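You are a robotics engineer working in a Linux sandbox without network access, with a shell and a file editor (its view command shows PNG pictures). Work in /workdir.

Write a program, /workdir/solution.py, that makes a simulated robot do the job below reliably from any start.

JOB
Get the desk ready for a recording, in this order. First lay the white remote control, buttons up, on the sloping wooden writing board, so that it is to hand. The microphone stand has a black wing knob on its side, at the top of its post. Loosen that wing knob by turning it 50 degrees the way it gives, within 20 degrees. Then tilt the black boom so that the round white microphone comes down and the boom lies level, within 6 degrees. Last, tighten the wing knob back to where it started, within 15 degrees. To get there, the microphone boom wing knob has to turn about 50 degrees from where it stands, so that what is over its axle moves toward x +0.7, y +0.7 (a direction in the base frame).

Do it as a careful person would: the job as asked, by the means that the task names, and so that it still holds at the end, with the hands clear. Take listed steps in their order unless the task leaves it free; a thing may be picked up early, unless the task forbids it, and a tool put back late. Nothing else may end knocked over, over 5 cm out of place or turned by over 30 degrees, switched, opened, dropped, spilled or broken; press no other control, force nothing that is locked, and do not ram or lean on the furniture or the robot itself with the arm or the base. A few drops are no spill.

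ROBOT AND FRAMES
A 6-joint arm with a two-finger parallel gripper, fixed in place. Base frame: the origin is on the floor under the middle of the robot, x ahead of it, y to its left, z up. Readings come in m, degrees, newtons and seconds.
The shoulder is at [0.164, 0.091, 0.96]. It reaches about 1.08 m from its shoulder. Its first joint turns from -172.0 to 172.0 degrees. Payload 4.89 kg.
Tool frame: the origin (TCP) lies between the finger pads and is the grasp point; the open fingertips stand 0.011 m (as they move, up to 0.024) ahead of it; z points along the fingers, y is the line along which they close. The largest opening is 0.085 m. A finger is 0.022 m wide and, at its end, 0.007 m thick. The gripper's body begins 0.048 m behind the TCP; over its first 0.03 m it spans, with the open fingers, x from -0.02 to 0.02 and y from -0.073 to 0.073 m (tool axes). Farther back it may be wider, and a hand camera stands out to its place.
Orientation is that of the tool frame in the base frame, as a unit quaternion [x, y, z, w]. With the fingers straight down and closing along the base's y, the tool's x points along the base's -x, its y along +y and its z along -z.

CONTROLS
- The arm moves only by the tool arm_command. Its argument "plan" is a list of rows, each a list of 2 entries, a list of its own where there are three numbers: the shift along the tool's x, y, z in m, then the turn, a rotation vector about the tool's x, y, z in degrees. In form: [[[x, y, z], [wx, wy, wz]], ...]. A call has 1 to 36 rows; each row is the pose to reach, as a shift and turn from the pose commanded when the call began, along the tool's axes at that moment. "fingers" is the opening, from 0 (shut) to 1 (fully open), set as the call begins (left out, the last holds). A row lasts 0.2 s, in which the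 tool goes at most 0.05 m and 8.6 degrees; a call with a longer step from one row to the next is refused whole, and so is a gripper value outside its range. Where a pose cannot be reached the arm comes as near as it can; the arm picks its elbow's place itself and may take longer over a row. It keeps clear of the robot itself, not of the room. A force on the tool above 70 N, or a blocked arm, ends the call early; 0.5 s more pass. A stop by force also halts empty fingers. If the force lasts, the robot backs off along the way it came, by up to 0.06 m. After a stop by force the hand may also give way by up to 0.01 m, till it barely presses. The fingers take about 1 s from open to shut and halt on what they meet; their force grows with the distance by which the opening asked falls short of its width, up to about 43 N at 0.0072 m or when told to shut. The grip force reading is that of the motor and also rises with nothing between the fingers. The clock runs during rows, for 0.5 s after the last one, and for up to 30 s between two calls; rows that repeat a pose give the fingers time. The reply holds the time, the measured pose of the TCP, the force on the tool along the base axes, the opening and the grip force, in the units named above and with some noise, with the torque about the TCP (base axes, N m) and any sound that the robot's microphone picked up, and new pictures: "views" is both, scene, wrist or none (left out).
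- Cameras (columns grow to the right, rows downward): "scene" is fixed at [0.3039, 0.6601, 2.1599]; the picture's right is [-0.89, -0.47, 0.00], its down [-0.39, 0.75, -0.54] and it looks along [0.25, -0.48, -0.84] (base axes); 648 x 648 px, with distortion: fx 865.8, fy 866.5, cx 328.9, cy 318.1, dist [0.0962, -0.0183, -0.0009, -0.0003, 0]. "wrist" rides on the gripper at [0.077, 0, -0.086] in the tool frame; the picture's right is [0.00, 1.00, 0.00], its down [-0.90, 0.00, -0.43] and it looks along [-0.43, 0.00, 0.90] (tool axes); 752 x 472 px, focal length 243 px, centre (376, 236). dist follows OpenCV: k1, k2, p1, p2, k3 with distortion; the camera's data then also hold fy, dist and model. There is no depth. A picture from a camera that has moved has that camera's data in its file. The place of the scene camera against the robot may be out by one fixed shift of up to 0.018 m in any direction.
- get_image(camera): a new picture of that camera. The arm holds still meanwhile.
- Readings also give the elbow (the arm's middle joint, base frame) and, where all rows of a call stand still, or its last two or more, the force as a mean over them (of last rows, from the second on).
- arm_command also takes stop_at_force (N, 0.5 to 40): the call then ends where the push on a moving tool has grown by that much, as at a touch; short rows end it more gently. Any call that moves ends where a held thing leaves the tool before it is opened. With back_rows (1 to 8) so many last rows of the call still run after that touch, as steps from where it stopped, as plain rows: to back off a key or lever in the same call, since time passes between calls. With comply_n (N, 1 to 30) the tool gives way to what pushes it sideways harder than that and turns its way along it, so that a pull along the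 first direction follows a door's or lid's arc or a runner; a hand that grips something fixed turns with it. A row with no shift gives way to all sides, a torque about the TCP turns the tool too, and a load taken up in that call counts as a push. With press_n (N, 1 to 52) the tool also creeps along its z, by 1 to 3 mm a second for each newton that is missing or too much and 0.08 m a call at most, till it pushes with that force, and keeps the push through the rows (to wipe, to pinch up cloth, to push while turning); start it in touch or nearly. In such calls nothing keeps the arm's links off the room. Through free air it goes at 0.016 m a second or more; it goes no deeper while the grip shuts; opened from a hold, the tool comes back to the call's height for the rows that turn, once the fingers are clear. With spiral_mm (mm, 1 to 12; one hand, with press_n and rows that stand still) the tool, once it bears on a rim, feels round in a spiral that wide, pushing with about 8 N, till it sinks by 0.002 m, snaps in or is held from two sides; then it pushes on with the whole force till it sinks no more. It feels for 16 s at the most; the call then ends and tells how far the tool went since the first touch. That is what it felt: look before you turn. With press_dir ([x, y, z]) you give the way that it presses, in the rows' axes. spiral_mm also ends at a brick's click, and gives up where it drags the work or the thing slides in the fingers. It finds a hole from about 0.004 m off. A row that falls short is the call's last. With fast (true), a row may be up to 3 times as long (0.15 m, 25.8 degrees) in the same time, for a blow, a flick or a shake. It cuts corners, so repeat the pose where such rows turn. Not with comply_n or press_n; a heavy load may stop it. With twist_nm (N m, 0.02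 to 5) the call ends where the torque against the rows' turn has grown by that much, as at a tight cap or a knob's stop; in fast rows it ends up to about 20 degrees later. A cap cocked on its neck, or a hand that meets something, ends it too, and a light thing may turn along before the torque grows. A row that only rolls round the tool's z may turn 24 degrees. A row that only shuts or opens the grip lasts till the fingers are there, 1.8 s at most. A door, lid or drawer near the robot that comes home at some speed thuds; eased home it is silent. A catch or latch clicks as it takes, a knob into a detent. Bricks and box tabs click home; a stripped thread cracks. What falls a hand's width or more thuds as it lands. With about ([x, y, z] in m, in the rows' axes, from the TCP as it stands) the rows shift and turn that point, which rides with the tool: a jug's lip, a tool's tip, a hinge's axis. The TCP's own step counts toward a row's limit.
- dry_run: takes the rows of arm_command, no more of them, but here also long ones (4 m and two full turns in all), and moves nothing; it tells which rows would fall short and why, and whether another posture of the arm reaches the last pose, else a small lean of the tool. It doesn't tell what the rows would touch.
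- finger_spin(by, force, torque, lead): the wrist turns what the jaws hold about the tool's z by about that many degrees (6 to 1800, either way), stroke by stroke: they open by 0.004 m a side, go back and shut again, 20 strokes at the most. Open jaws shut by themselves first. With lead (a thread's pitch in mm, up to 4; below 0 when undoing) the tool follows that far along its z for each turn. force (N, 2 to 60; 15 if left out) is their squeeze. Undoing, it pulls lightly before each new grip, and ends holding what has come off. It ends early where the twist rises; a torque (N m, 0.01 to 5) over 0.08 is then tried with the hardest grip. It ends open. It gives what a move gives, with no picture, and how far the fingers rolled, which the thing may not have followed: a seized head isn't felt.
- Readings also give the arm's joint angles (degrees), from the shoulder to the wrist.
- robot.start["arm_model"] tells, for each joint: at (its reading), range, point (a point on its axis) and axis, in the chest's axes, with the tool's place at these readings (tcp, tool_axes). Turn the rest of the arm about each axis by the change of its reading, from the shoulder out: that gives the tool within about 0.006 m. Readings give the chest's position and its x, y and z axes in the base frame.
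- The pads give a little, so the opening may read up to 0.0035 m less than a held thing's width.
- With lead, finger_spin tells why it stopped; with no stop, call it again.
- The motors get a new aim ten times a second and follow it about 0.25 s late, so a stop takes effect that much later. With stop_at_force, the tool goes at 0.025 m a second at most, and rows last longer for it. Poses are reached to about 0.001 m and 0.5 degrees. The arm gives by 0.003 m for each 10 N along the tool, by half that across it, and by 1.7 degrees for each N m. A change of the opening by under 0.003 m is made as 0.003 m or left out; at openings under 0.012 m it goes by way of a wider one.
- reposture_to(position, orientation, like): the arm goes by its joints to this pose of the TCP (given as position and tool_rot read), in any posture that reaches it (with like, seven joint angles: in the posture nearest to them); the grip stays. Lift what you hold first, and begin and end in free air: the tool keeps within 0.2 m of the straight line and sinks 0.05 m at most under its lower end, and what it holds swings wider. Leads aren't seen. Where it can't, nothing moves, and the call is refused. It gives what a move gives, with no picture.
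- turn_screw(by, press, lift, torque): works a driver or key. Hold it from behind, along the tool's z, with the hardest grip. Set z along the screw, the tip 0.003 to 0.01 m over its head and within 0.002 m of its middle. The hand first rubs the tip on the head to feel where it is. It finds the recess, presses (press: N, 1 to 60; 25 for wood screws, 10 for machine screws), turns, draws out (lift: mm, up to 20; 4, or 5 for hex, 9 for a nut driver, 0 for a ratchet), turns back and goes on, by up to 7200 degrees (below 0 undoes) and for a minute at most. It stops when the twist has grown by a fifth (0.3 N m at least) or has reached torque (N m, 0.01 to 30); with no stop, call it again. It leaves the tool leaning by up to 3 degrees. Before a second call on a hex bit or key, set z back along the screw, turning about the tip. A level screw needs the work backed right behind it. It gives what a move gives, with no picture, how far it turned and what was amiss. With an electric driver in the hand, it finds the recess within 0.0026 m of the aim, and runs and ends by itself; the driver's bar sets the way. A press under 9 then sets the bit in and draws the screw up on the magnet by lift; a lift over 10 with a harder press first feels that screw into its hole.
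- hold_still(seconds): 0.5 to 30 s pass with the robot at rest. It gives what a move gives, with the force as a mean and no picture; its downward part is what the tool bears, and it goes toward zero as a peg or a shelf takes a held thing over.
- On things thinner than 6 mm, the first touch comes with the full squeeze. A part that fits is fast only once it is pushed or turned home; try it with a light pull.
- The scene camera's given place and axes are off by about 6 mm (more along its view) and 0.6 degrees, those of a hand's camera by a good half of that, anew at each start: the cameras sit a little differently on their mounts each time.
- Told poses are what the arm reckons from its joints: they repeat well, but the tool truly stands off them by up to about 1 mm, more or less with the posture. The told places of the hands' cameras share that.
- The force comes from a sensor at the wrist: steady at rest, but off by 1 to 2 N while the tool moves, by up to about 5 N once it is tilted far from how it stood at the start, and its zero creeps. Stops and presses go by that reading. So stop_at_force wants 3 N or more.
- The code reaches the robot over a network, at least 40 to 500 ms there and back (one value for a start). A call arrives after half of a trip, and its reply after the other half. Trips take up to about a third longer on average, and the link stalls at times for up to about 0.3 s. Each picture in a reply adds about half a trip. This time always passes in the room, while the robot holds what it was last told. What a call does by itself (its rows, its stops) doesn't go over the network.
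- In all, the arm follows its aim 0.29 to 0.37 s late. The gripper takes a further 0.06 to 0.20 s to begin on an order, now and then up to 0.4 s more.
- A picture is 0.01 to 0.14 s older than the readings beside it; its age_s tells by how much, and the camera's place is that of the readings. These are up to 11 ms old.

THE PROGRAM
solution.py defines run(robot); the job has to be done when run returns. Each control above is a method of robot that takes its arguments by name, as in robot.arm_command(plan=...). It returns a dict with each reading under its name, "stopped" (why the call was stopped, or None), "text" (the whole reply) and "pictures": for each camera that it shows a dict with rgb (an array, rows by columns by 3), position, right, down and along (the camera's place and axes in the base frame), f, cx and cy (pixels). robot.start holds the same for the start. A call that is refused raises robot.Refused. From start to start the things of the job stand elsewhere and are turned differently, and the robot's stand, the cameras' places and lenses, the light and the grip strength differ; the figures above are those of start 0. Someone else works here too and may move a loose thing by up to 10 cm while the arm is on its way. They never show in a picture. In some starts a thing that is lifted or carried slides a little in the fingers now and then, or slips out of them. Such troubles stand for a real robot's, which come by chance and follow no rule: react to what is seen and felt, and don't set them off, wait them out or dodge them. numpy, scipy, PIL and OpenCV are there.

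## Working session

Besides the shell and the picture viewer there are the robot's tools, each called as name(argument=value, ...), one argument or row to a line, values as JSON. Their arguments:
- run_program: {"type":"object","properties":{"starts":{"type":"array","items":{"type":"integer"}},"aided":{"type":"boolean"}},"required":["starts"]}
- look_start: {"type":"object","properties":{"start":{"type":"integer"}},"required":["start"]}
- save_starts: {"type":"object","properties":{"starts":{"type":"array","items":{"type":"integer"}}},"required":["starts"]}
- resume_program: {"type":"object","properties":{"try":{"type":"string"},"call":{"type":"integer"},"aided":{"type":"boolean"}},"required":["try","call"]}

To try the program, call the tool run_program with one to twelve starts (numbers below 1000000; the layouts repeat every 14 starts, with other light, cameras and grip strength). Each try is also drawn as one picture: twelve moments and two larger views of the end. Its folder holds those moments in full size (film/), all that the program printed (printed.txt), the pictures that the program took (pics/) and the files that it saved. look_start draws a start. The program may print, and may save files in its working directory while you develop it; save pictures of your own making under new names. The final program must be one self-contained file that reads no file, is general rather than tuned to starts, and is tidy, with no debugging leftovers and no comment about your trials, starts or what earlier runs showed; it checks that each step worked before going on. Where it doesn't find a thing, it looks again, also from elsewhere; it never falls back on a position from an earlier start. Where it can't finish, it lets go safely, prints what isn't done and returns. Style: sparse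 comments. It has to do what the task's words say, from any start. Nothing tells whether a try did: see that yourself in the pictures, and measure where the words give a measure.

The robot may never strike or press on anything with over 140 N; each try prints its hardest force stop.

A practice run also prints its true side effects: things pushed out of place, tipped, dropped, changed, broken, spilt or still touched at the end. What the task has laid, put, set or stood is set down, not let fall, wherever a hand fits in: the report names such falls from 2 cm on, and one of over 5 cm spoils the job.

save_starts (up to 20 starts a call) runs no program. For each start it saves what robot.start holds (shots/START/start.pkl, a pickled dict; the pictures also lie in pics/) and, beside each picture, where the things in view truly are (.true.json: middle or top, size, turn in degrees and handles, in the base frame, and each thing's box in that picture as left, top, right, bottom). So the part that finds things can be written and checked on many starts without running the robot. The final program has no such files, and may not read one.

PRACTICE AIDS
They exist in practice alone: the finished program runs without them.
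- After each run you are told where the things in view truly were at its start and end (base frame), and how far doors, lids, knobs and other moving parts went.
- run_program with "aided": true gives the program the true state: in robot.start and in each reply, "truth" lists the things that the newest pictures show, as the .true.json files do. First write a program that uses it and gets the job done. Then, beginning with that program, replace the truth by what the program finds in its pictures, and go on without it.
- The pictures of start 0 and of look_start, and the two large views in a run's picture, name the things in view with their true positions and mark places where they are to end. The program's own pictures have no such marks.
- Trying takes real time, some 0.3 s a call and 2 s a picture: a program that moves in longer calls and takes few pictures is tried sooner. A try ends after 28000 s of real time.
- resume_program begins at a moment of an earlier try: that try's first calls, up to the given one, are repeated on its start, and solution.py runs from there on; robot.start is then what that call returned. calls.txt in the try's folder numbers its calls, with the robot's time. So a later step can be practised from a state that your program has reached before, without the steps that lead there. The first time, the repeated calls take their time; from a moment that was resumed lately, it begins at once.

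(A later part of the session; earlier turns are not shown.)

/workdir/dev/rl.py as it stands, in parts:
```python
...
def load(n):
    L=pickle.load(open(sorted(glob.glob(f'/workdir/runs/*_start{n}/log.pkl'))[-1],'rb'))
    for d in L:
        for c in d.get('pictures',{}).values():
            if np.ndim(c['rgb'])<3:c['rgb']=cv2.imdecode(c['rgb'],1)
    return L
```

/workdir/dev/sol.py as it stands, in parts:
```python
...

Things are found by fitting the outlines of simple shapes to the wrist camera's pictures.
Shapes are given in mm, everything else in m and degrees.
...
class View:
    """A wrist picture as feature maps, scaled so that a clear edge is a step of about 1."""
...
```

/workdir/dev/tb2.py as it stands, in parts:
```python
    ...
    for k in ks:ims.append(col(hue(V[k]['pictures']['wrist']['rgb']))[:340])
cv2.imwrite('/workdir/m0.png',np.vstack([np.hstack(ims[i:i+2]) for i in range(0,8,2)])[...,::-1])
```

```bash
cd /workdir/runs; grep -h calibrate 008_*/lines.txt; echo; head -26 008_start108/lines.txt | cut -c1-170 | sed 's/<[a-z_]*//'; echo; sed '/approach_stand/,$d' 008_start106/lines.txt | cut -c1-200 | sed 's/<[a-z_]*//' | tail -n +7; grep -c "follow_remote None" 008_*/lines.txt;  grep "follow_board" 008_*/lines.txt
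```

```text
    calibrate True [-1.1, 0.8, -0.5, -0.0, 0.1, 0.1] [0.8, 0.62]
    calibrate True [-1.1, 1.9, 1.7, -0.0, 0.1, 0.1] [0.8, 0.57]
    calibrate True [3.8, 2.4, 2.7, -0.1, 0.1, 0.3] [0.81, 0.7]
    calibrate True [-3.1, 0.3, -8.4, -0.0, 0.1, 0.1] [0.78, 0.64]
    calibrate True [2.3, 1.6, 4.9, -0.1, 0.0, -0.0] [0.82, 0.52]
    calibrate False [0.1, -2.0, -0.1, -0.0, 0.0, 0.0] [0.81, 0.46]
    calibrate False [-0.0, -2.0, -0.2, -0.0, 0.0, -0.0] [0.79, 0.22]
    calibrate False [0.0, -2.0, -0.1, -0.0, 0.0, 0.0] [0.74, 0.0]
    calibrate False [0.1, -1.9, -0.1, -0.0, 0.0, 0.0] [0.81, 0.26]
    calibrate True [0.2, -2.0, -0.2, -0.0, -0.0, -0.0] [0.67, 0.83]
    calibrate True [0.6, 2.1, 7.4, 0.0, -0.0, -0.1] [0.82, 0.58]
    calibrate True [-2.2, 0.7, 5.7, -0.0, 0.1, 0.1] [0.82, 0.55]

0 t2 rise p[0.487, -0.2778, 1.2796] F[0.3, -0.2, -0.5] w0.0852 0.0   
1 t4 survey p[0.5993, -0.1697, 1.2804] F[1.0, 0.1, 0.1] w0.0852 0.0 PIC  
    calibrate True [0.6, 2.1, 7.4, 0.0, -0.0, -0.1] [0.82, 0.58]
2 t7 search p[0.5998, -0.1706, 1.2804] F[0.0, -0.1, -0.1] w0.0852 0.0 PIC  
3 t10 search p[0.5291, 0.0799, 1.2804] F[0.0, -0.6, -0.3] w0.0852 0.3 PIC  
    find_stand [0.653, 0.299, 0.9811] [45.9, 23.7, 0.0] [0.94, 0.78]
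    find_board [1.0733, -0.3609, 0.7509] [314.8, 0.4, 9.9] [0.61, 0.92]
    find_remote [0.7979, 0.0217, 0.7097] [-17.8, 1.1, 0.0] [0.93]
4 t17 grip_remote p[0.7916, 0.0242, 0.8238] F[-0.2, 0.1, -0.2] w0.0644 0.0 PIC  
    find_remote [0.8001, 0.0198, 0.707] [-17.9, 0.2, 0.0] [0.94]
5 t21 grip_remote p[0.7929, 0.0225, 0.7638] F[-0.2, 0.4, 0.0] w0.0644 0.2 PIC  
    find_remote [0.8004, 0.0202, 0.707] [-17.8, -0.1, 0.1] [0.85]
6 t24 grip_remote p[0.7933, 0.0226, 0.7341] F[-0.8, 0.1, 0.0] w0.0644 0.0 PIC  
    follow_remote None
7 t26 look_back p[0.7935, 0.0224, 0.7842] F[-0.2, 0.1, -0.2] w0.0644 0.1   
8 t27 look_back p[0.7169, 0.0463, 0.884] F[0.2, 0.2, -0.4] w0.0852 0.1 PIC  
    find_remote [0.8009, 0.0196, 0.7061] [-17.9, 0.1, -0.1] [0.92]
9 t29 grip_remote p[0.7934, 0.0224, 0.8191] F[-0.4, 0.2, 0.1] w0.0644 0.0 PIC  
    find_remote [0.8001, 0.02, 0.7068] [-18.0, 0.3, -0.0] [0.94]
10 t33 grip_remote p[0.7928, 0.0225, 0.7634] F[-0.2, -0.2, 0.4] w0.0644 0.1 PIC  
    find_remote [0.8002, 0.0199, 0.7071] [-17.9, 0.2, 0.4] [0.86]
11 t36 grip_remote p[0.7931, 0.0224, 0.7351] F[-0.1, -0.1, 0.4] w0.0644 0.0 PIC  
    follow_remote None
12 t38 look_back p[0.7929, 0.0224, 0.785] F[-0.2, 0.2, -0.4] w0.0644 0.0   
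13 t39 look_back p[0.7153, 0.0448, 0.8849] F[0.1, 0.0, 0.1] w0.0852 0.1 PIC  
    find_remote [0.8005, 0.0199, 0.7064] [-17.9, 0.3, -0.2] [0.89]

    find_board [1.0124, -0.3689, 0.7485] [313.8, -0.2, 10.3] [0.83, 0.69]
    find_remote [0.7682, -0.0163, 0.7073] [-18.0, 0.6, 0.0] [0.97]
4 t19 grip_remote p[0.7603, -0.0145, 0.8204] F[0.4, -0.2, 0.3] w0.0643 0.0 PIC  
    find_remote [0.7662, -0.0159, 0.708] [-18.2, -0.0, -0.1] [0.92]
5 t22 grip_remote p[0.7596, -0.0135, 0.765] F[1.5, -0.4, 0.0] w0.0643 0.0 PIC  
    find_remote [0.7665, -0.0159, 0.7079] [-18.1, -0.3, 0.2] [0.86]
6 t26 grip_remote p[0.7583, -0.0136, 0.7357] F[0.9, -0.1, 0.1] w0.0643 0.1 PIC  
    follow_remote [0.7655, -0.0157, 0.7085] [-18.4, 0.1, 0.2] [0.64]
7 t28 set_fingers p[0.7584, -0.0136, 0.7359] F[1.2, -0.2, 0.6] w0.0403 41.6 PIC  
    follow_remote [0.7669, -0.0165, 0.708] [-18.2, -0.9, 0.3] [0.66]
  dry reaches ok
8 t30 hop p[0.7588, -0.0136, 0.7532] F[1.1, 0.1, -0.5] w0.0403 41.7   
9 t36 hop p[0.7526, -0.123, 0.7529] F[0.9, 0.5, -0.1] w0.0403 41.8 PIC  
    follow_remote [0.7622, -0.1278, 0.7303] [-38.5, -6.3, 7.1] [0.57]
  dry reaches short
  dry reaches ok
10 t38 hop p[0.7525, -0.123, 0.7563] F[0.8, 0.0, 0.0] w0.0403 41.5   
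11 t41 hop p[0.7459, -0.1776, 0.7568] F[1.1, 0.6, -0.5] w0.0403 41.9 PIC  
    follow_remote [0.7546, -0.1821, 0.7333] [-47.3, -1.7, 10.9] [0.58]
12 t43 hop p[0.7462, -0.1777, 0.7715] F[0.8, 0.6, -1.0] w0.0403 42.0   
13 t45 hop p[0.77, -0.2019, 0.7717] F[0.7, 0.0, -0.6] w0.0403 42.0 PIC stopped in row 3: the force on the tool changed by as much a 
14 t47 carry p[0.77, -0.2015, 0.7922] F[-0.2, -0.4, -1.0] w0.0403 41.7   
15 t48 view p[0.77, -0.2015, 0.7921] F[0.1, -0.2, -0.9] w0.0403 41.3 PIC  
    follow_remote [0.7779, -0.2053, 0.7686] [-46.5, -0.1, 10.6] [0.57]
16 t54 hop p[0.8456, -0.2818, 0.7739] F[-0.1, 0.2, 2.7] w0.0403 42.1 PIC  
    follow_remote [0.8538, -0.2851, 0.7507] [-45.9, -0.6, 10.5] [0.57]
17 t60 hop p[0.9226, -0.3605, 0.7725] F[-1.1, 0.7, 4.2] w0.0403 41.5 PIC  
    follow_remote [0.9311, -0.3653, 0.7503] [-48.0, -4.0, 10.9] [0.55]
  dry reaches short
  dry reaches short
  dry reaches ok
18 t62 hop p[0.9227, -0.3607, 0.7754] F[0.3, -0.2, -0.6] w0.0403 41.3   
19 t64 hop p[0.9279, -0.3755, 0.7784] F[0.9, 0.0, -0.7] w0.0403 41.7 PIC  
    follow_remote [0.9352, -0.3778, 0.7554] [-44.4, 1.8, 10.0] [0.56]
20 t66 set_down p[0.9281, -0.376, 0.7753] F[-0.2, 0.8, 0.2] w0.0403 41.6  stopped in row 5: the force on the tool changed by as much a 
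21 t68 set_fingers p[0.9275, -0.375, 0.7752] F[0.1, 0.4, -0.4] w0.0641 0.0   
22 t70 look_back p[0.9274, -0.3755, 0.8257] F[0.8, 0.2, -0.8] w0.0641 0.0   
23 t72 look_back p[0.8476, -0.3691, 0.9252] F[0.8, -0.3, -0.7] w0.0852 0.0 PIC  
    find_remote [0.9363, -0.3753, 0.7363] [-44.2, -0.4, 10.3] [0.72]
008_start102/lines.txt:2
008_start103/lines.txt:0
008_start104/lines.txt:0
008_start105/lines.txt:0
008_start106/lines.txt:0
008_start107/lines.txt:0
008_start108/lines.txt:5
008_start109/lines.txt:1
008_start102/lines.txt:    follow_board [1.007, -0.2288, 0.7493] [310.0, 0.3, 10.4] [0.79]
008_start107/lines.txt:    follow_board [0.9714, -0.3353, 0.7482] [308.5, 0.1, 10.0] [0.75]
```

```bash
cd /workdir/dev; cat > tr.py <<'E'
import sys;from sol import *
import sol,rl
ims=[]
for n,idx in((106,(6,7,9,11,13,15,16,17,19)),(108,(6,)),(102,(6,)),(109,(6,))):
    L=rl.load(n)
    for i in idx:
        im=L[i]['pictures']['wrist']['rgb'].copy();v=View(L[i]);m=np.isnan(v.maps['pale']).astype(np.uint8)
        cv2.drawContours(im,cv2.findContours(m,cv2.RETR_LIST,cv2.CHAIN_APPROX_NONE)[0],-1,(255,0,0))
        im=cv2.resize(im[120:420,270:480],None,fx=1.6,fy=1.6,interpolation=cv2.INTER_CUBIC);cv2.putText(im,f'{n}:{i}',(5,20),0,.6,(0,0,255),2);ims.append(im)
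cv2.imwrite('/workdir/m0.png',np.vstack([np.hstack(ims[i:i+4]) for i in(0,4,8)])[...,::-1])
E
python3 tr.py
```

```text
(no output)
```

View /workdir/m0.png

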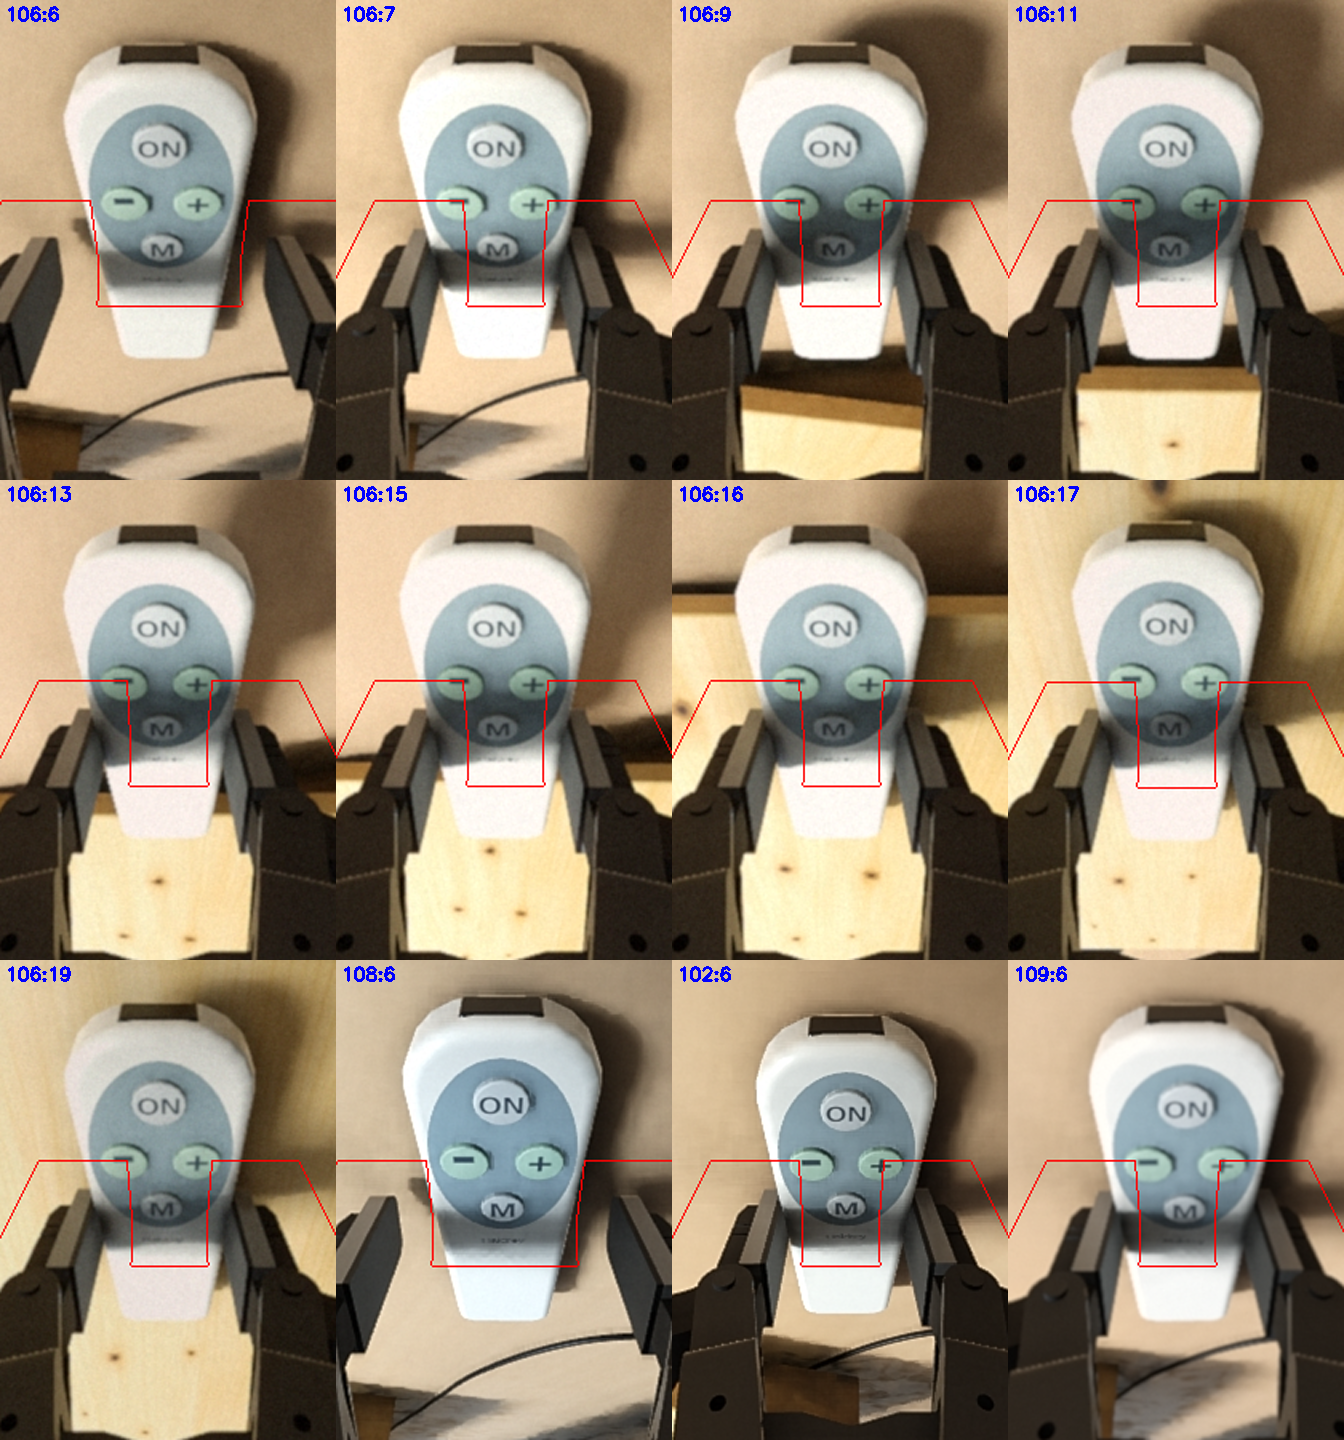

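```bash
cd /workdir/dev; cat parts/a_vision.py
```

```text
"""Lays the remote control on the writing board, then levels the microphone boom.

Things are found by fitting the outlines of simple shapes to the wrist camera's pictures.
Shapes are given in mm, everything else in m and degrees.
"""
import copy
import itertools

import cv2
import numpy as np
from scipy.spatial.transform import Rotation

X, Y, UP = np.eye(3)
STROKE = .085
CAMERA_MOUNT = np.array([.077, 0, -.086])
KNOB_TURN = 50
KNOB_HEADING = 45  # where the top of the knob goes as it is loosened


class Failure(Exception):
    pass


# Geometry

def unit(v):
    return np.asarray(v, float) / np.linalg.norm(v)


def rotation(vector):
    return cv2.Rodrigues(np.radians(np.asarray(vector, float)))[0]


def rotation_vector(matrix):
    return np.degrees(Rotation.from_matrix(matrix).as_rotvec())


def attitude(yaw, pitch=0, roll=0):
    return rotation(UP * yaw) @ rotation(Y * pitch) @ rotation(X * roll)


def angles(matrix):
    return Rotation.from_matrix(matrix).as_euler('ZYX', degrees=True)


def lean(heading, angle):
    """Fingers down, their tips swung out toward the heading, the camera behind them."""
    return attitude(heading, 180 - angle)


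def grid(*axes):
    return np.stack(np.meshgrid(*axes, indexing='ij'), -1).reshape(-1, len(axes))


def span(middle, reach, step):
    n = round(reach / step)
    return middle + step * np.arange(-n, n + 1)


# Shapes

def box(centre, half, radius=0):
    bulge = [unit(d) for d in itertools.product((0, .5, 1), repeat=3) if max(d) == 1]
    corner = np.array(half) - radius + radius * np.array(bulge if radius else bulge[:1])
    return (centre + grid(*[(-1, 1)] * 3)[:, None] * corner).reshape(-1, 3) / 1000


def slab(half, radius, axis, low, high):
    t = np.radians(np.arange(0, 91, 22.5))
    corner = np.array(half) - radius + radius * np.c_[np.cos(t), np.sin(t)]
    rim = (grid((-1, 1), (-1, 1))[:, None] * corner).reshape(-1, 2)
    return np.vstack([np.insert(rim, axis, h, 1) for h in (low, high)]) / 1000


def lathe(axis, *profile):
    t = np.linspace(0, 2 * np.pi, 24, endpoint=False)
    rings = [np.c_[np.full(24, s), r * np.cos(t), r * np.sin(t)] for s, r in profile]
    return np.roll(np.vstack(rings), axis, 1) / 1000


class Thing:
    """Convex parts at a pose. Each part names the map in which it stands out, if any."""
    shape = []
    maps = []
    merged = True

    def __init__(self, pose):
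        self.pose = np.array(pose, float)
        self.place = self.pose[:3]
        self.axes = self.frame()

    def frame(self):
        return attitude(*self.pose[3:6])

    def at(self, point):
        return self.place + np.asarray(point) @ self.axes.T

    def local(self, point):
        return (point - self.place) @ self.axes

    def parts(self):
        return [self.at(part) for part in self.shape]


class Pads(Thing):
    shape = ([slab((10.7, 25), 4.9, 1, s * 42.6, s * 51.4) - UP * .0141 for s in (-1, 1)]
             + [box((0, s * 53, -19), (13, 8, 13)) for s in (-1, 1)]
             + [box((0, s * 47, -38), (14, 6, 13)) for s in (-1, 1)])
    maps = ['dark'] * 2 + [None] * 4
    pairs = np.array([[(x, s * 44, z), (x, s * 41, z)] for s in (-1, 1) for x, z in (
        (-10.7, -18), (-10.7, -10), (-10.7, -2), (-10.7, 5), (-5, 10.9), (0, 10.9), (5, 10.9))]
                     ).transpose(1, 0, 2) / 1000


class Board(Thing):
    """Origin in the middle of the top, x along it, y up the slope."""
    half = np.array([.2145, .15])
    height = .0415
    slope = 10
    shape = [box((0, 0, -7), (214.5, 150, 7), 2)]
    maps = ['yellow']
    rim = np.array([(x, y, 0) for x, y in grid(span(0, 1, .125), span(0, 1, .125))
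                    if (abs(x) == 1) != (abs(y) == 1)])
    pairs = rim * [*half, 0] + np.trunc(rim) * [[[-.02]], [[.025]]]

    def covers(self, points, margin):
        return (np.abs(self.local(points)[..., :2]) < self.half + margin).all(-1)

    def level_at(self, points):
        normal = self.axes[:, 2]
        return points[..., 2] - (points - self.place) @ normal / normal[2]


class Remote(Thing):
    """Origin in the middle of the underside, the keypad toward -x."""
    width = .041
    outline = [(-69, 8), (-66, 14.5), (-60, 19), (-52, 20.6), (62, 18.6), (67, 16.5), (69, 12)]
    shape = [np.array([(x, s * y, z) for x, y in outline for s in (-1, 1) for z in (11, 14)]) / 1000,
             lathe(2, (15.5, 1)) * [29, 17.3, 1] - X * .0335]
    maps = ['pale', 'keypad']
    merged = False
    pairs = np.array([[(x, s * 9, 15), (x, s * 33, 8)] for x in (-55, -30, 0, 30, 55) for s in (-1, 1)]
                     + [[(s * 57, y, 15), (s * 83, y, 8)] for s in (-1, 1) for y in (-8, 8)]
                     ).transpose(1, 0, 2) / 1000
    footprint = grid(span(0, .07, .035), (-.021, .021), (0,))


class Stand(Thing):
    """Pose: pivot, heading, boom tilt, knob angle. x is toward the microphone, y the knob's axle."""
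    height = .272
    knob = np.array([0, .0303, 0])
    knob_length = .031
    shaft_origin = np.array([0, -.0017, .0327])
    shaft_axes = attitude(-4.3, -2.2)
    boom = [lathe(0, (-144.7, 4.4), (-142.4, 11.7), (-134.4, 16), (-122, 16), (-100, 14.1), (-70, 9.8)),
            lathe(0, (-70, 7), (118, 7)), box((0, 0, 0), (42, 12.8, 12.9), 3.7),
            lathe(0, (60.5, 13), (73.4, 13)), lathe(2, (0, 5), (25, 5)) + X * .064,
            lathe(0, (118, 11), (200, 11)), box((-1, 0, -18), (17, 6, 10))]
    wing = box((0, 0, 0), (15.5, 5.7, 7.5), 4.1) + knob
    post = [lathe(1, (-12, 15.9), (12, 15.9)), lathe(2, (-70, 9.7), (0, 9.7)),
            lathe(2, (-65.4, 16.4), (-132, 19), (-160, 10.9)), lathe(2, (-245, 11.9), (-160, 11.9)),
            lathe(1, (0, 4), (26, 4)), slab((90, 59), 28, 2, -272, -250) + X * .0254]
    maps = ['dark'] * 4 + [None] * 3 + ['dark'] * 5 + [None] * 2
    wing_part = 7
    post_pairs = np.array(
        [[(0, 0, z), (35 * x, 35 * y, z)] for z in (-50, -100, -135, -190)
         for x, y in ((1, 0), (-1, 0), (0, 1), (0, -1))]
        + [[(25 + 65 * x, 38 * y, -250), (25 + 112 * x, 80 * y, -265)]
           for x, y in grid((-1, 0, 1), (-1, 0, 1)) if x or y]).transpose(1, 0, 2) / 1000
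    boom_pairs = np.array([[(x, 0, 0), (x, s * 32, 0)] for s in (-1, 1)
                           for x in (-130, -110, -85, -55, -25, 25, 67, 125)]).transpose(1, 0, 2) / 1000

    def __init__(self, pose):
        super().__init__(pose)
        self.heading, self.tilt, self.turned = self.pose[3:]
        self.axle = self.axes[:, 1]
        self.shaft = self.axes @ rotation(-Y * self.tilt) @ self.shaft_axes

    def frame(self):
        return attitude(self.pose[3])

    def on_boom(self, points):
        return self.at(rotation(-Y * self.tilt) @ self.shaft_origin) + points @ self.shaft.T

    def parts(self):
        wing = self.wing @ rotation(Y * self.turned).T
        return [self.on_boom(part) for part in self.boom] + [self.at(part) for part in [wing] + self.post]


# Vision

def tool_pose(reply):
    return np.array(reply['position'], float), Rotation.from_quat(reply['tool_rot']).as_matrix()


class View:
    """A wrist picture as feature maps, scaled so that a clear edge is a step of about 1."""

    def __init__(self, reply):
        picture = reply['pictures']['wrist']
        self.tcp, self.tool = tool_pose(reply)
        self.origin = self.tcp + self.tool @ CAMERA_MOUNT
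        self.axes = np.c_[picture['right'], picture['down'], picture['along']]
        self.focal, self.centre = picture['f'], np.array([picture['cx'], picture['cy']])
        r, g, b = cv2.split(cv2.GaussianBlur(np.asarray(picture['rgb'], np.float32), (0, 0), .7))
        grey = (r + g + b) / 3
        yellow = cv2.GaussianBlur(g - (r + b) / 2, (0, 0), .8)
        warmth = cv2.GaussianBlur(r - b, (0, 0), .8)
        self.unmasked = {'dark': -grey / 70, 'ink': -np.log(r + 10) / .7, 'keypad': (120 - r) / 70,
                         'pale': np.maximum(2 * b - r, 0) / 90, 'yellow': yellow / (grey + 120) / .045,
                         'pine': np.clip(yellow / (np.abs(warmth) + 20), 0, .3) * np.clip(warmth, 0, 15) / 1.5}
        hidden = self.gripper_mask(grey.shape, reply['grip_width'])
        self.maps = {name: np.where(hidden, np.float32('nan'), m) for name, m in self.unmasked.items()}

    def gripper_mask(self, size, opening):
        def pixels(points):
            return self.project(self.tcp + points @ self.tool.T, np.zeros(6))[0].astype(np.int32)

        mask = np.zeros(size, np.uint8)
        for side in (-1, 1):
            finger = box((0, side * (opening * 500 + 8), -12), (12, 8, 28 if opening > .08 else 36))
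            cv2.fillConvexPoly(mask, cv2.convexHull(pixels(finger)), 1)
        mask[pixels(UP * .006)[1] + 25:] = 1
        return cv2.dilate(mask, np.ones((25, 25), np.uint8)) > 0

    def in_tool_frame(self):
        view = copy.copy(self)
        view.origin, view.axes, view.maps = CAMERA_MOUNT, self.tool.T @ self.axes, self.unmasked
        return view

    def project(self, points, mount_error):
        local = ((points - self.origin) @ self.axes - mount_error[:3]) @ rotation(mount_error[3:])
        return self.focal * local[..., :2] / np.maximum(local[..., 2:], 1e-3) + self.centre, local[..., 2]

    def sample(self, name, pixels):
        """NaN where the picture ends or the gripper is in the way."""
        flat = np.clip(pixels, -9, 9999).astype(np.float32).reshape(len(pixels), -1, 2)
        return cv2.remap(self.maps[name], flat, None, cv2.INTER_LINEAR,
                         borderValue=np.nan).reshape(pixels.shape[:-1])


def outward_normals(polygon):
    sides = np.roll(polygon, -1, 0) - polygon
    lengths = np.linalg.norm(sides, axis=1) + 1e-9
    return np.c_[sides[:, 1], -sides[:, 0]] / lengths[:, None], lengths


class Trace:
    """Points along a thing's outline in one view, each with its distance to the nearest edge."""

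    def __init__(self, thing, view, mount_error, radius):
        self.view = view
        hulls, first = {}, 0
        for n, part in enumerate(thing.parts()):
            pixels, depth = view.project(part, mount_error)
            if depth.min() > .015:
                corners = cv2.convexHull(pixels.astype(np.float32), returnPoints=False)[:, 0]
                hulls[n] = corners + first, pixels[corners], *outward_normals(pixels[corners])
            first += len(part)
        rows = [np.zeros((0, 7))]
        for n, (corners, polygon, normals, lengths) in hulls.items():
            if thing.maps[n] is None:
                continue
            ends = np.cumsum(lengths)
            along = np.arange(.5, ends[-1], max(3, ends[-1] / 400))
            if not len(along):
                continue
            i = np.searchsorted(ends, along)
            j = (i + 1) % len(corners)
            share = 1 - (ends[i] - along) / lengths[i]
            pixels = polygon[i] + share[:, None] * (polygon[j] - polygon[i])
            offset, seen = self.edges(thing.maps[n], pixels, normals[i], radius)
            for m, (_, other, other_normals, _) in hulls.items():
                if thing.merged and m != n:
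                    outside = (pixels + 2 * normals[i]) @ other_normals.T - (other * other_normals).sum(1)
                    seen &= outside.max(1) > .5
            rows.append(np.c_[np.full(len(i), n), corners[i], corners[j], share, normals[i], offset][seen])
        rows = np.vstack(rows)
        self.part, self.first, self.second = rows[:, :3].T.astype(int)
        self.share, self.normals, self.offset = rows[:, 3:4], rows[:, 4:6], rows[:, 6]

    def edges(self, name, pixels, normals, radius):
        steps = np.arange(-radius - 2.5, radius + 2.6, .5)
        lines = pixels[:, None] + steps[:, None] * normals[:, None]
        sideways = (normals[:, ::-1] * [-1, 1])[:, None]
        profile = sum(self.view.sample(name, lines + k * sideways) for k in (-1, 0, 1)) / 3
        inside, outside, steps = profile[:, :-10], profile[:, 10:], steps[5:-5]
        drop = np.nan_to_num(profile[:, 3:-7] - profile[:, 7:-3])
        before, here, after = drop[:, :-2], drop[:, 1:-1], drop[:, 2:]
        peak = ((here > .14) & (here >= before) & (here >= after)
                & (inside - outside > .28 * np.abs(outside))[:, 1:-1])
        steps = steps[1:-1]
        merit = np.where(peak, np.sqrt(np.abs(here)) * np.exp(-.5 * (steps / radius) ** 2), 0)
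        exact = steps + .25 * np.clip((before - after) / np.minimum(before - 2 * here + after, -1e-6), -1, 1)
        offset = exact[np.arange(len(pixels)), merit.argmax(1)]
        return np.where(peak.any(1), offset, np.nan), np.isfinite(profile).all(1)

    def shifts(self, corners, mount_error):
        first, second = (self.view.project(corners[k], mount_error)[0] for k in (self.first, self.second))
        return ((first + self.share * (second - first)) * self.normals).sum(1)

    def hits(self, part=None):
        hit = np.abs(self.offset) < 1.2
        return hit if part is None else hit[self.part == part]


class Eye:
    """Finds things in views, and learns how the camera really sits on the hand."""

    def __init__(self):
        self.mount_error = np.zeros(6)

    def agreement(self, thing, views, part=None):
        hits = np.concatenate([Trace(thing, v, self.mount_error, 2).hits(part) for v in views])
        return hits.sum() / max(len(hits), 15)

    def fit(self, thing, views, spread, radii, mount_spread=(0, 0)):
        """The pose, near that of the thing given, at which its outline lies on the pictures' edges."""
        kind = type(thing)
        prior = np.r_[self.mount_error, thing.pose]
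        spread = np.r_[np.repeat(mount_spread, 3), spread]
        probes = np.diag(spread)[spread > 0]
        state = np.zeros(len(probes))
        for radius in radii:
            x = prior + state @ probes
            nearby = [(np.vstack(kind(y[6:]).parts()), y[:6]) for y in [x, *(x + probes / 1000)]]
            slopes, offsets = [], []
            for view in views:
                trace = Trace(kind(x[6:]), view, x[:6], radius)
                found = np.isfinite(trace.offset)
                shifts = np.array([trace.shifts(*case)[found] for case in nearby])
                slopes.append((shifts[1:] - shifts[0]).T * 1000)
                offsets.append(trace.offset[found])
            slopes, offsets = np.vstack(slopes), np.concatenate(offsets)
            step, scale = np.zeros(len(state)), max(.5, radius / 4)
            for _ in range(6):
                weights = (1 + ((offsets - slopes @ step) / scale) ** 2) ** -1.5 / (2.5 * scale) ** 2
                step = np.linalg.solve(np.eye(len(state)) + slopes.T @ (slopes * weights[:, None]),
                                       slopes.T @ (weights * offsets) - state)
            state += step
        x = prior + state @ probes
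        return kind(x[6:]), x[:6]

    def calibrate(self, views):
        """Learns the mount error from the open fingers; False unless both of them stand out."""
        views = [view.in_tool_frame() for view in views]
        self.mount_error = np.zeros(6)
        shift, _ = next(self.candidates(views, 'ink', Pads.pairs, grid(*[span(0, .016, .001)] * 3), [0], 1))
        self.mount_error = np.r_[-shift @ views[0].axes, 0, 0, 0]
        pads, self.mount_error = self.fit(Pads(np.zeros(6)), views, np.zeros(6), (8, 6, 4, 3, 2, 2), (.003, .3))
        return all(max(self.agreement(pads, [view], part) for view in views) > .5 for part in (0, 1))

    def contrast(self, views, name, pairs, places, attitudes):
        """For each attitude and place, how much the inner point of each pair outshines the outer one."""
        scores = np.zeros((len(attitudes), len(places)))
        for (n, axes), view, i in itertools.product(enumerate(attitudes), views, range(0, len(places), 4000)):
            points = places[i:i + 4000, None, None] + pairs @ axes.T
            values = view.sample(name, view.project(points, self.mount_error)[0])
            scores[n, i:i + 4000] += np.nan_to_num(np.clip(values[:, 0] - values[:, 1], -1, 1)).mean(1)
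        return scores / len(views)

    def candidates(self, views, name, pairs, places, yaws, count, slope=(0, 0), apart=.05):
        scores = self.contrast(views, name, pairs, places, [attitude(yaw, *slope) for yaw in yaws])
        for _ in range(count):
            n, i = np.unravel_index(scores.argmax(), scores.shape)
            yield places[i], yaws[n]
            scores[:, np.linalg.norm(places - places[i], axis=1) < apart] = -1

    def find_stand(self, views, tilt, turned):
        places = grid(span(.7, .42, .012), span(0, .72, .012), span(1, .1, .02))
        rough = self.contrast(views, 'ink', Stand.post_pairs, places, [attitude(KNOB_HEADING)])[0]
        places = places[np.argsort(-rough)[:3000]]
        boom_pairs = Stand([0, 0, 0, 0, tilt, 0]).on_boom(Stand.boom_pairs)
        pairs = np.concatenate([Stand.post_pairs, boom_pairs], 1)
        for place, yaw in self.candidates(views, 'ink', pairs, places, span(KNOB_HEADING, 48, 6), 3):
            stand = self.fit(Stand([*place, yaw, tilt, turned]), views,
                             (.015, .015, .02, 6, 5, 0), (10, 8, 6, 4, 3, 2, 2))[0]
            if min(self.agreement(stand, [view]) for view in views) > .3:
                return stand
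        return None

    def find_board(self, views, desk):
        places = grid(span(.8, .5, .02), span(0, .8, .02), [desk + Board.height])
        for place, yaw in self.candidates(views, 'pine', Board.pairs, places, np.arange(0, 180, 6), 2):
            fits = [self.fit(Board([*place, yaw + end, 0, Board.slope]), views,
                             (.03, .03, .001, 6, .3, .5), (14, 12, 9, 6, 4, 3, 2, 2))[0] for end in (0, 180)]
            board = max(fits, key=lambda b: self.agreement(b, views))
            if min(self.agreement(board, [view]) for view in views) > .45:
                return board
        return None

    def follow_board(self, view, board):
        """The board as it was, unless the view denies that and clearly shows it somewhere else."""
        def merit(guess, radii):
            fitted = self.fit(guess, [view], (.006, .006, .001, 2, .3, .3), radii)[0]
            hits = Trace(fitted, view, self.mount_error, 2).hits()
            return hits.sum() / max(len(hits), 60), fitted

        if len(Trace(board, view, self.mount_error, 2).hits()) < 40:
            return board
        before = merit(board, (10, 7, 5, 3, 2))[0]
        if before > .6:
            return board
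        places = board.place + grid(span(0, .12, .01), span(0, .12, .01), [0])
        guesses = self.candidates([view], 'pine', Board.pairs, places, span(board.pose[3], 30, 5), 4,
                                  board.pose[4:], .025)
        after, moved = max((merit(Board([*place, yaw, *board.pose[4:]]), (36, 28, 20, 14, 10, 7, 5, 3, 2))
                            for place, yaw in guesses), key=lambda case: case[0])
        return moved if after > max(.55, before + .2) else board

    def remote_agreement(self, remote, view):
        """Low unless both the body and the keypad are seen, so the buttons are up."""
        return min(self.agreement(remote, [view], part) for part in (0, 1))

    def find_remote(self, view, desk, board, near=None):
        middle, reach = ((.75, 0), (.45, .7)) if near is None else (near, (.13, .13))
        places = grid(span(middle[0], reach[0], .008), span(middle[1], reach[1], .008), [desk])
        places[:, 2] = np.where(board.covers(places, 0), board.level_at(places), desk)
        for place, yaw in self.candidates([view], 'pale', Remote.pairs, places, np.arange(0, 180, 10), 3):
            support = board.axes if board.covers(place, 0) else np.eye(3)
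            radius = view.focal * .012 / np.linalg.norm(place - view.origin)
            radii = np.geomspace(max(radius, 4), 2, 8).round()
            fits = []
            for end in (0, 180):
                axes = support @ attitude(yaw + end - angles(support)[0])
                fits.append(self.fit(Remote([*place, *angles(axes)]), [view],
                                     (.01, .01, .004, 8, 3, 2), radii)[0])
            remote = max(fits, key=lambda r: self.remote_agreement(r, view))
            if self.remote_agreement(remote, view) > .35:
                return remote
        return None

    def follow_remote(self, view, remote):
        """The remote anew, if it has at most slid or swung a little between the fingers."""
        fits = [self.fit(Remote([*remote.place, *angles(remote.axes @ attitude(0, swing))]), [view],
                         (.004, .004, .004, 1.5, 6, 1), (24, 16, 11, 8, 5, 3, 2, 2))[0] for swing in (0, -12, 12)]
        remote = max(fits, key=lambda r: self.agreement(r, [view]))
        return remote if self.remote_agreement(remote, view) > .3 else None

    def follow_stand(self, views, stand):
        """The stand anew, or None if the views do not all show it about where it was."""
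        stand, mount_error = self.fit(stand, views, (.004, .004, .002, 3, 4, 0),
                                      (14, 10, 8, 5, 3, 2, 2), (.0004, .12) if len(views) > 3 else (0, 0))
        if min(self.agreement(stand, [view]) for view in views) < .35:
            return None
        self.mount_error = mount_error
        return stand

    def read_knob(self, views, stand):
        trials = [Stand([*stand.pose[:5], angle]) for angle in span(stand.turned, 88, 8)]
        stand = max(trials, key=lambda s: self.agreement(s, views, Stand.wing_part))
        stand = self.fit(stand, views, (.001, .001, .001, 1, 1, 10), (3, 2, 2))[0]
        return stand if self.agreement(stand, views, Stand.wing_part) > .5 else None
```

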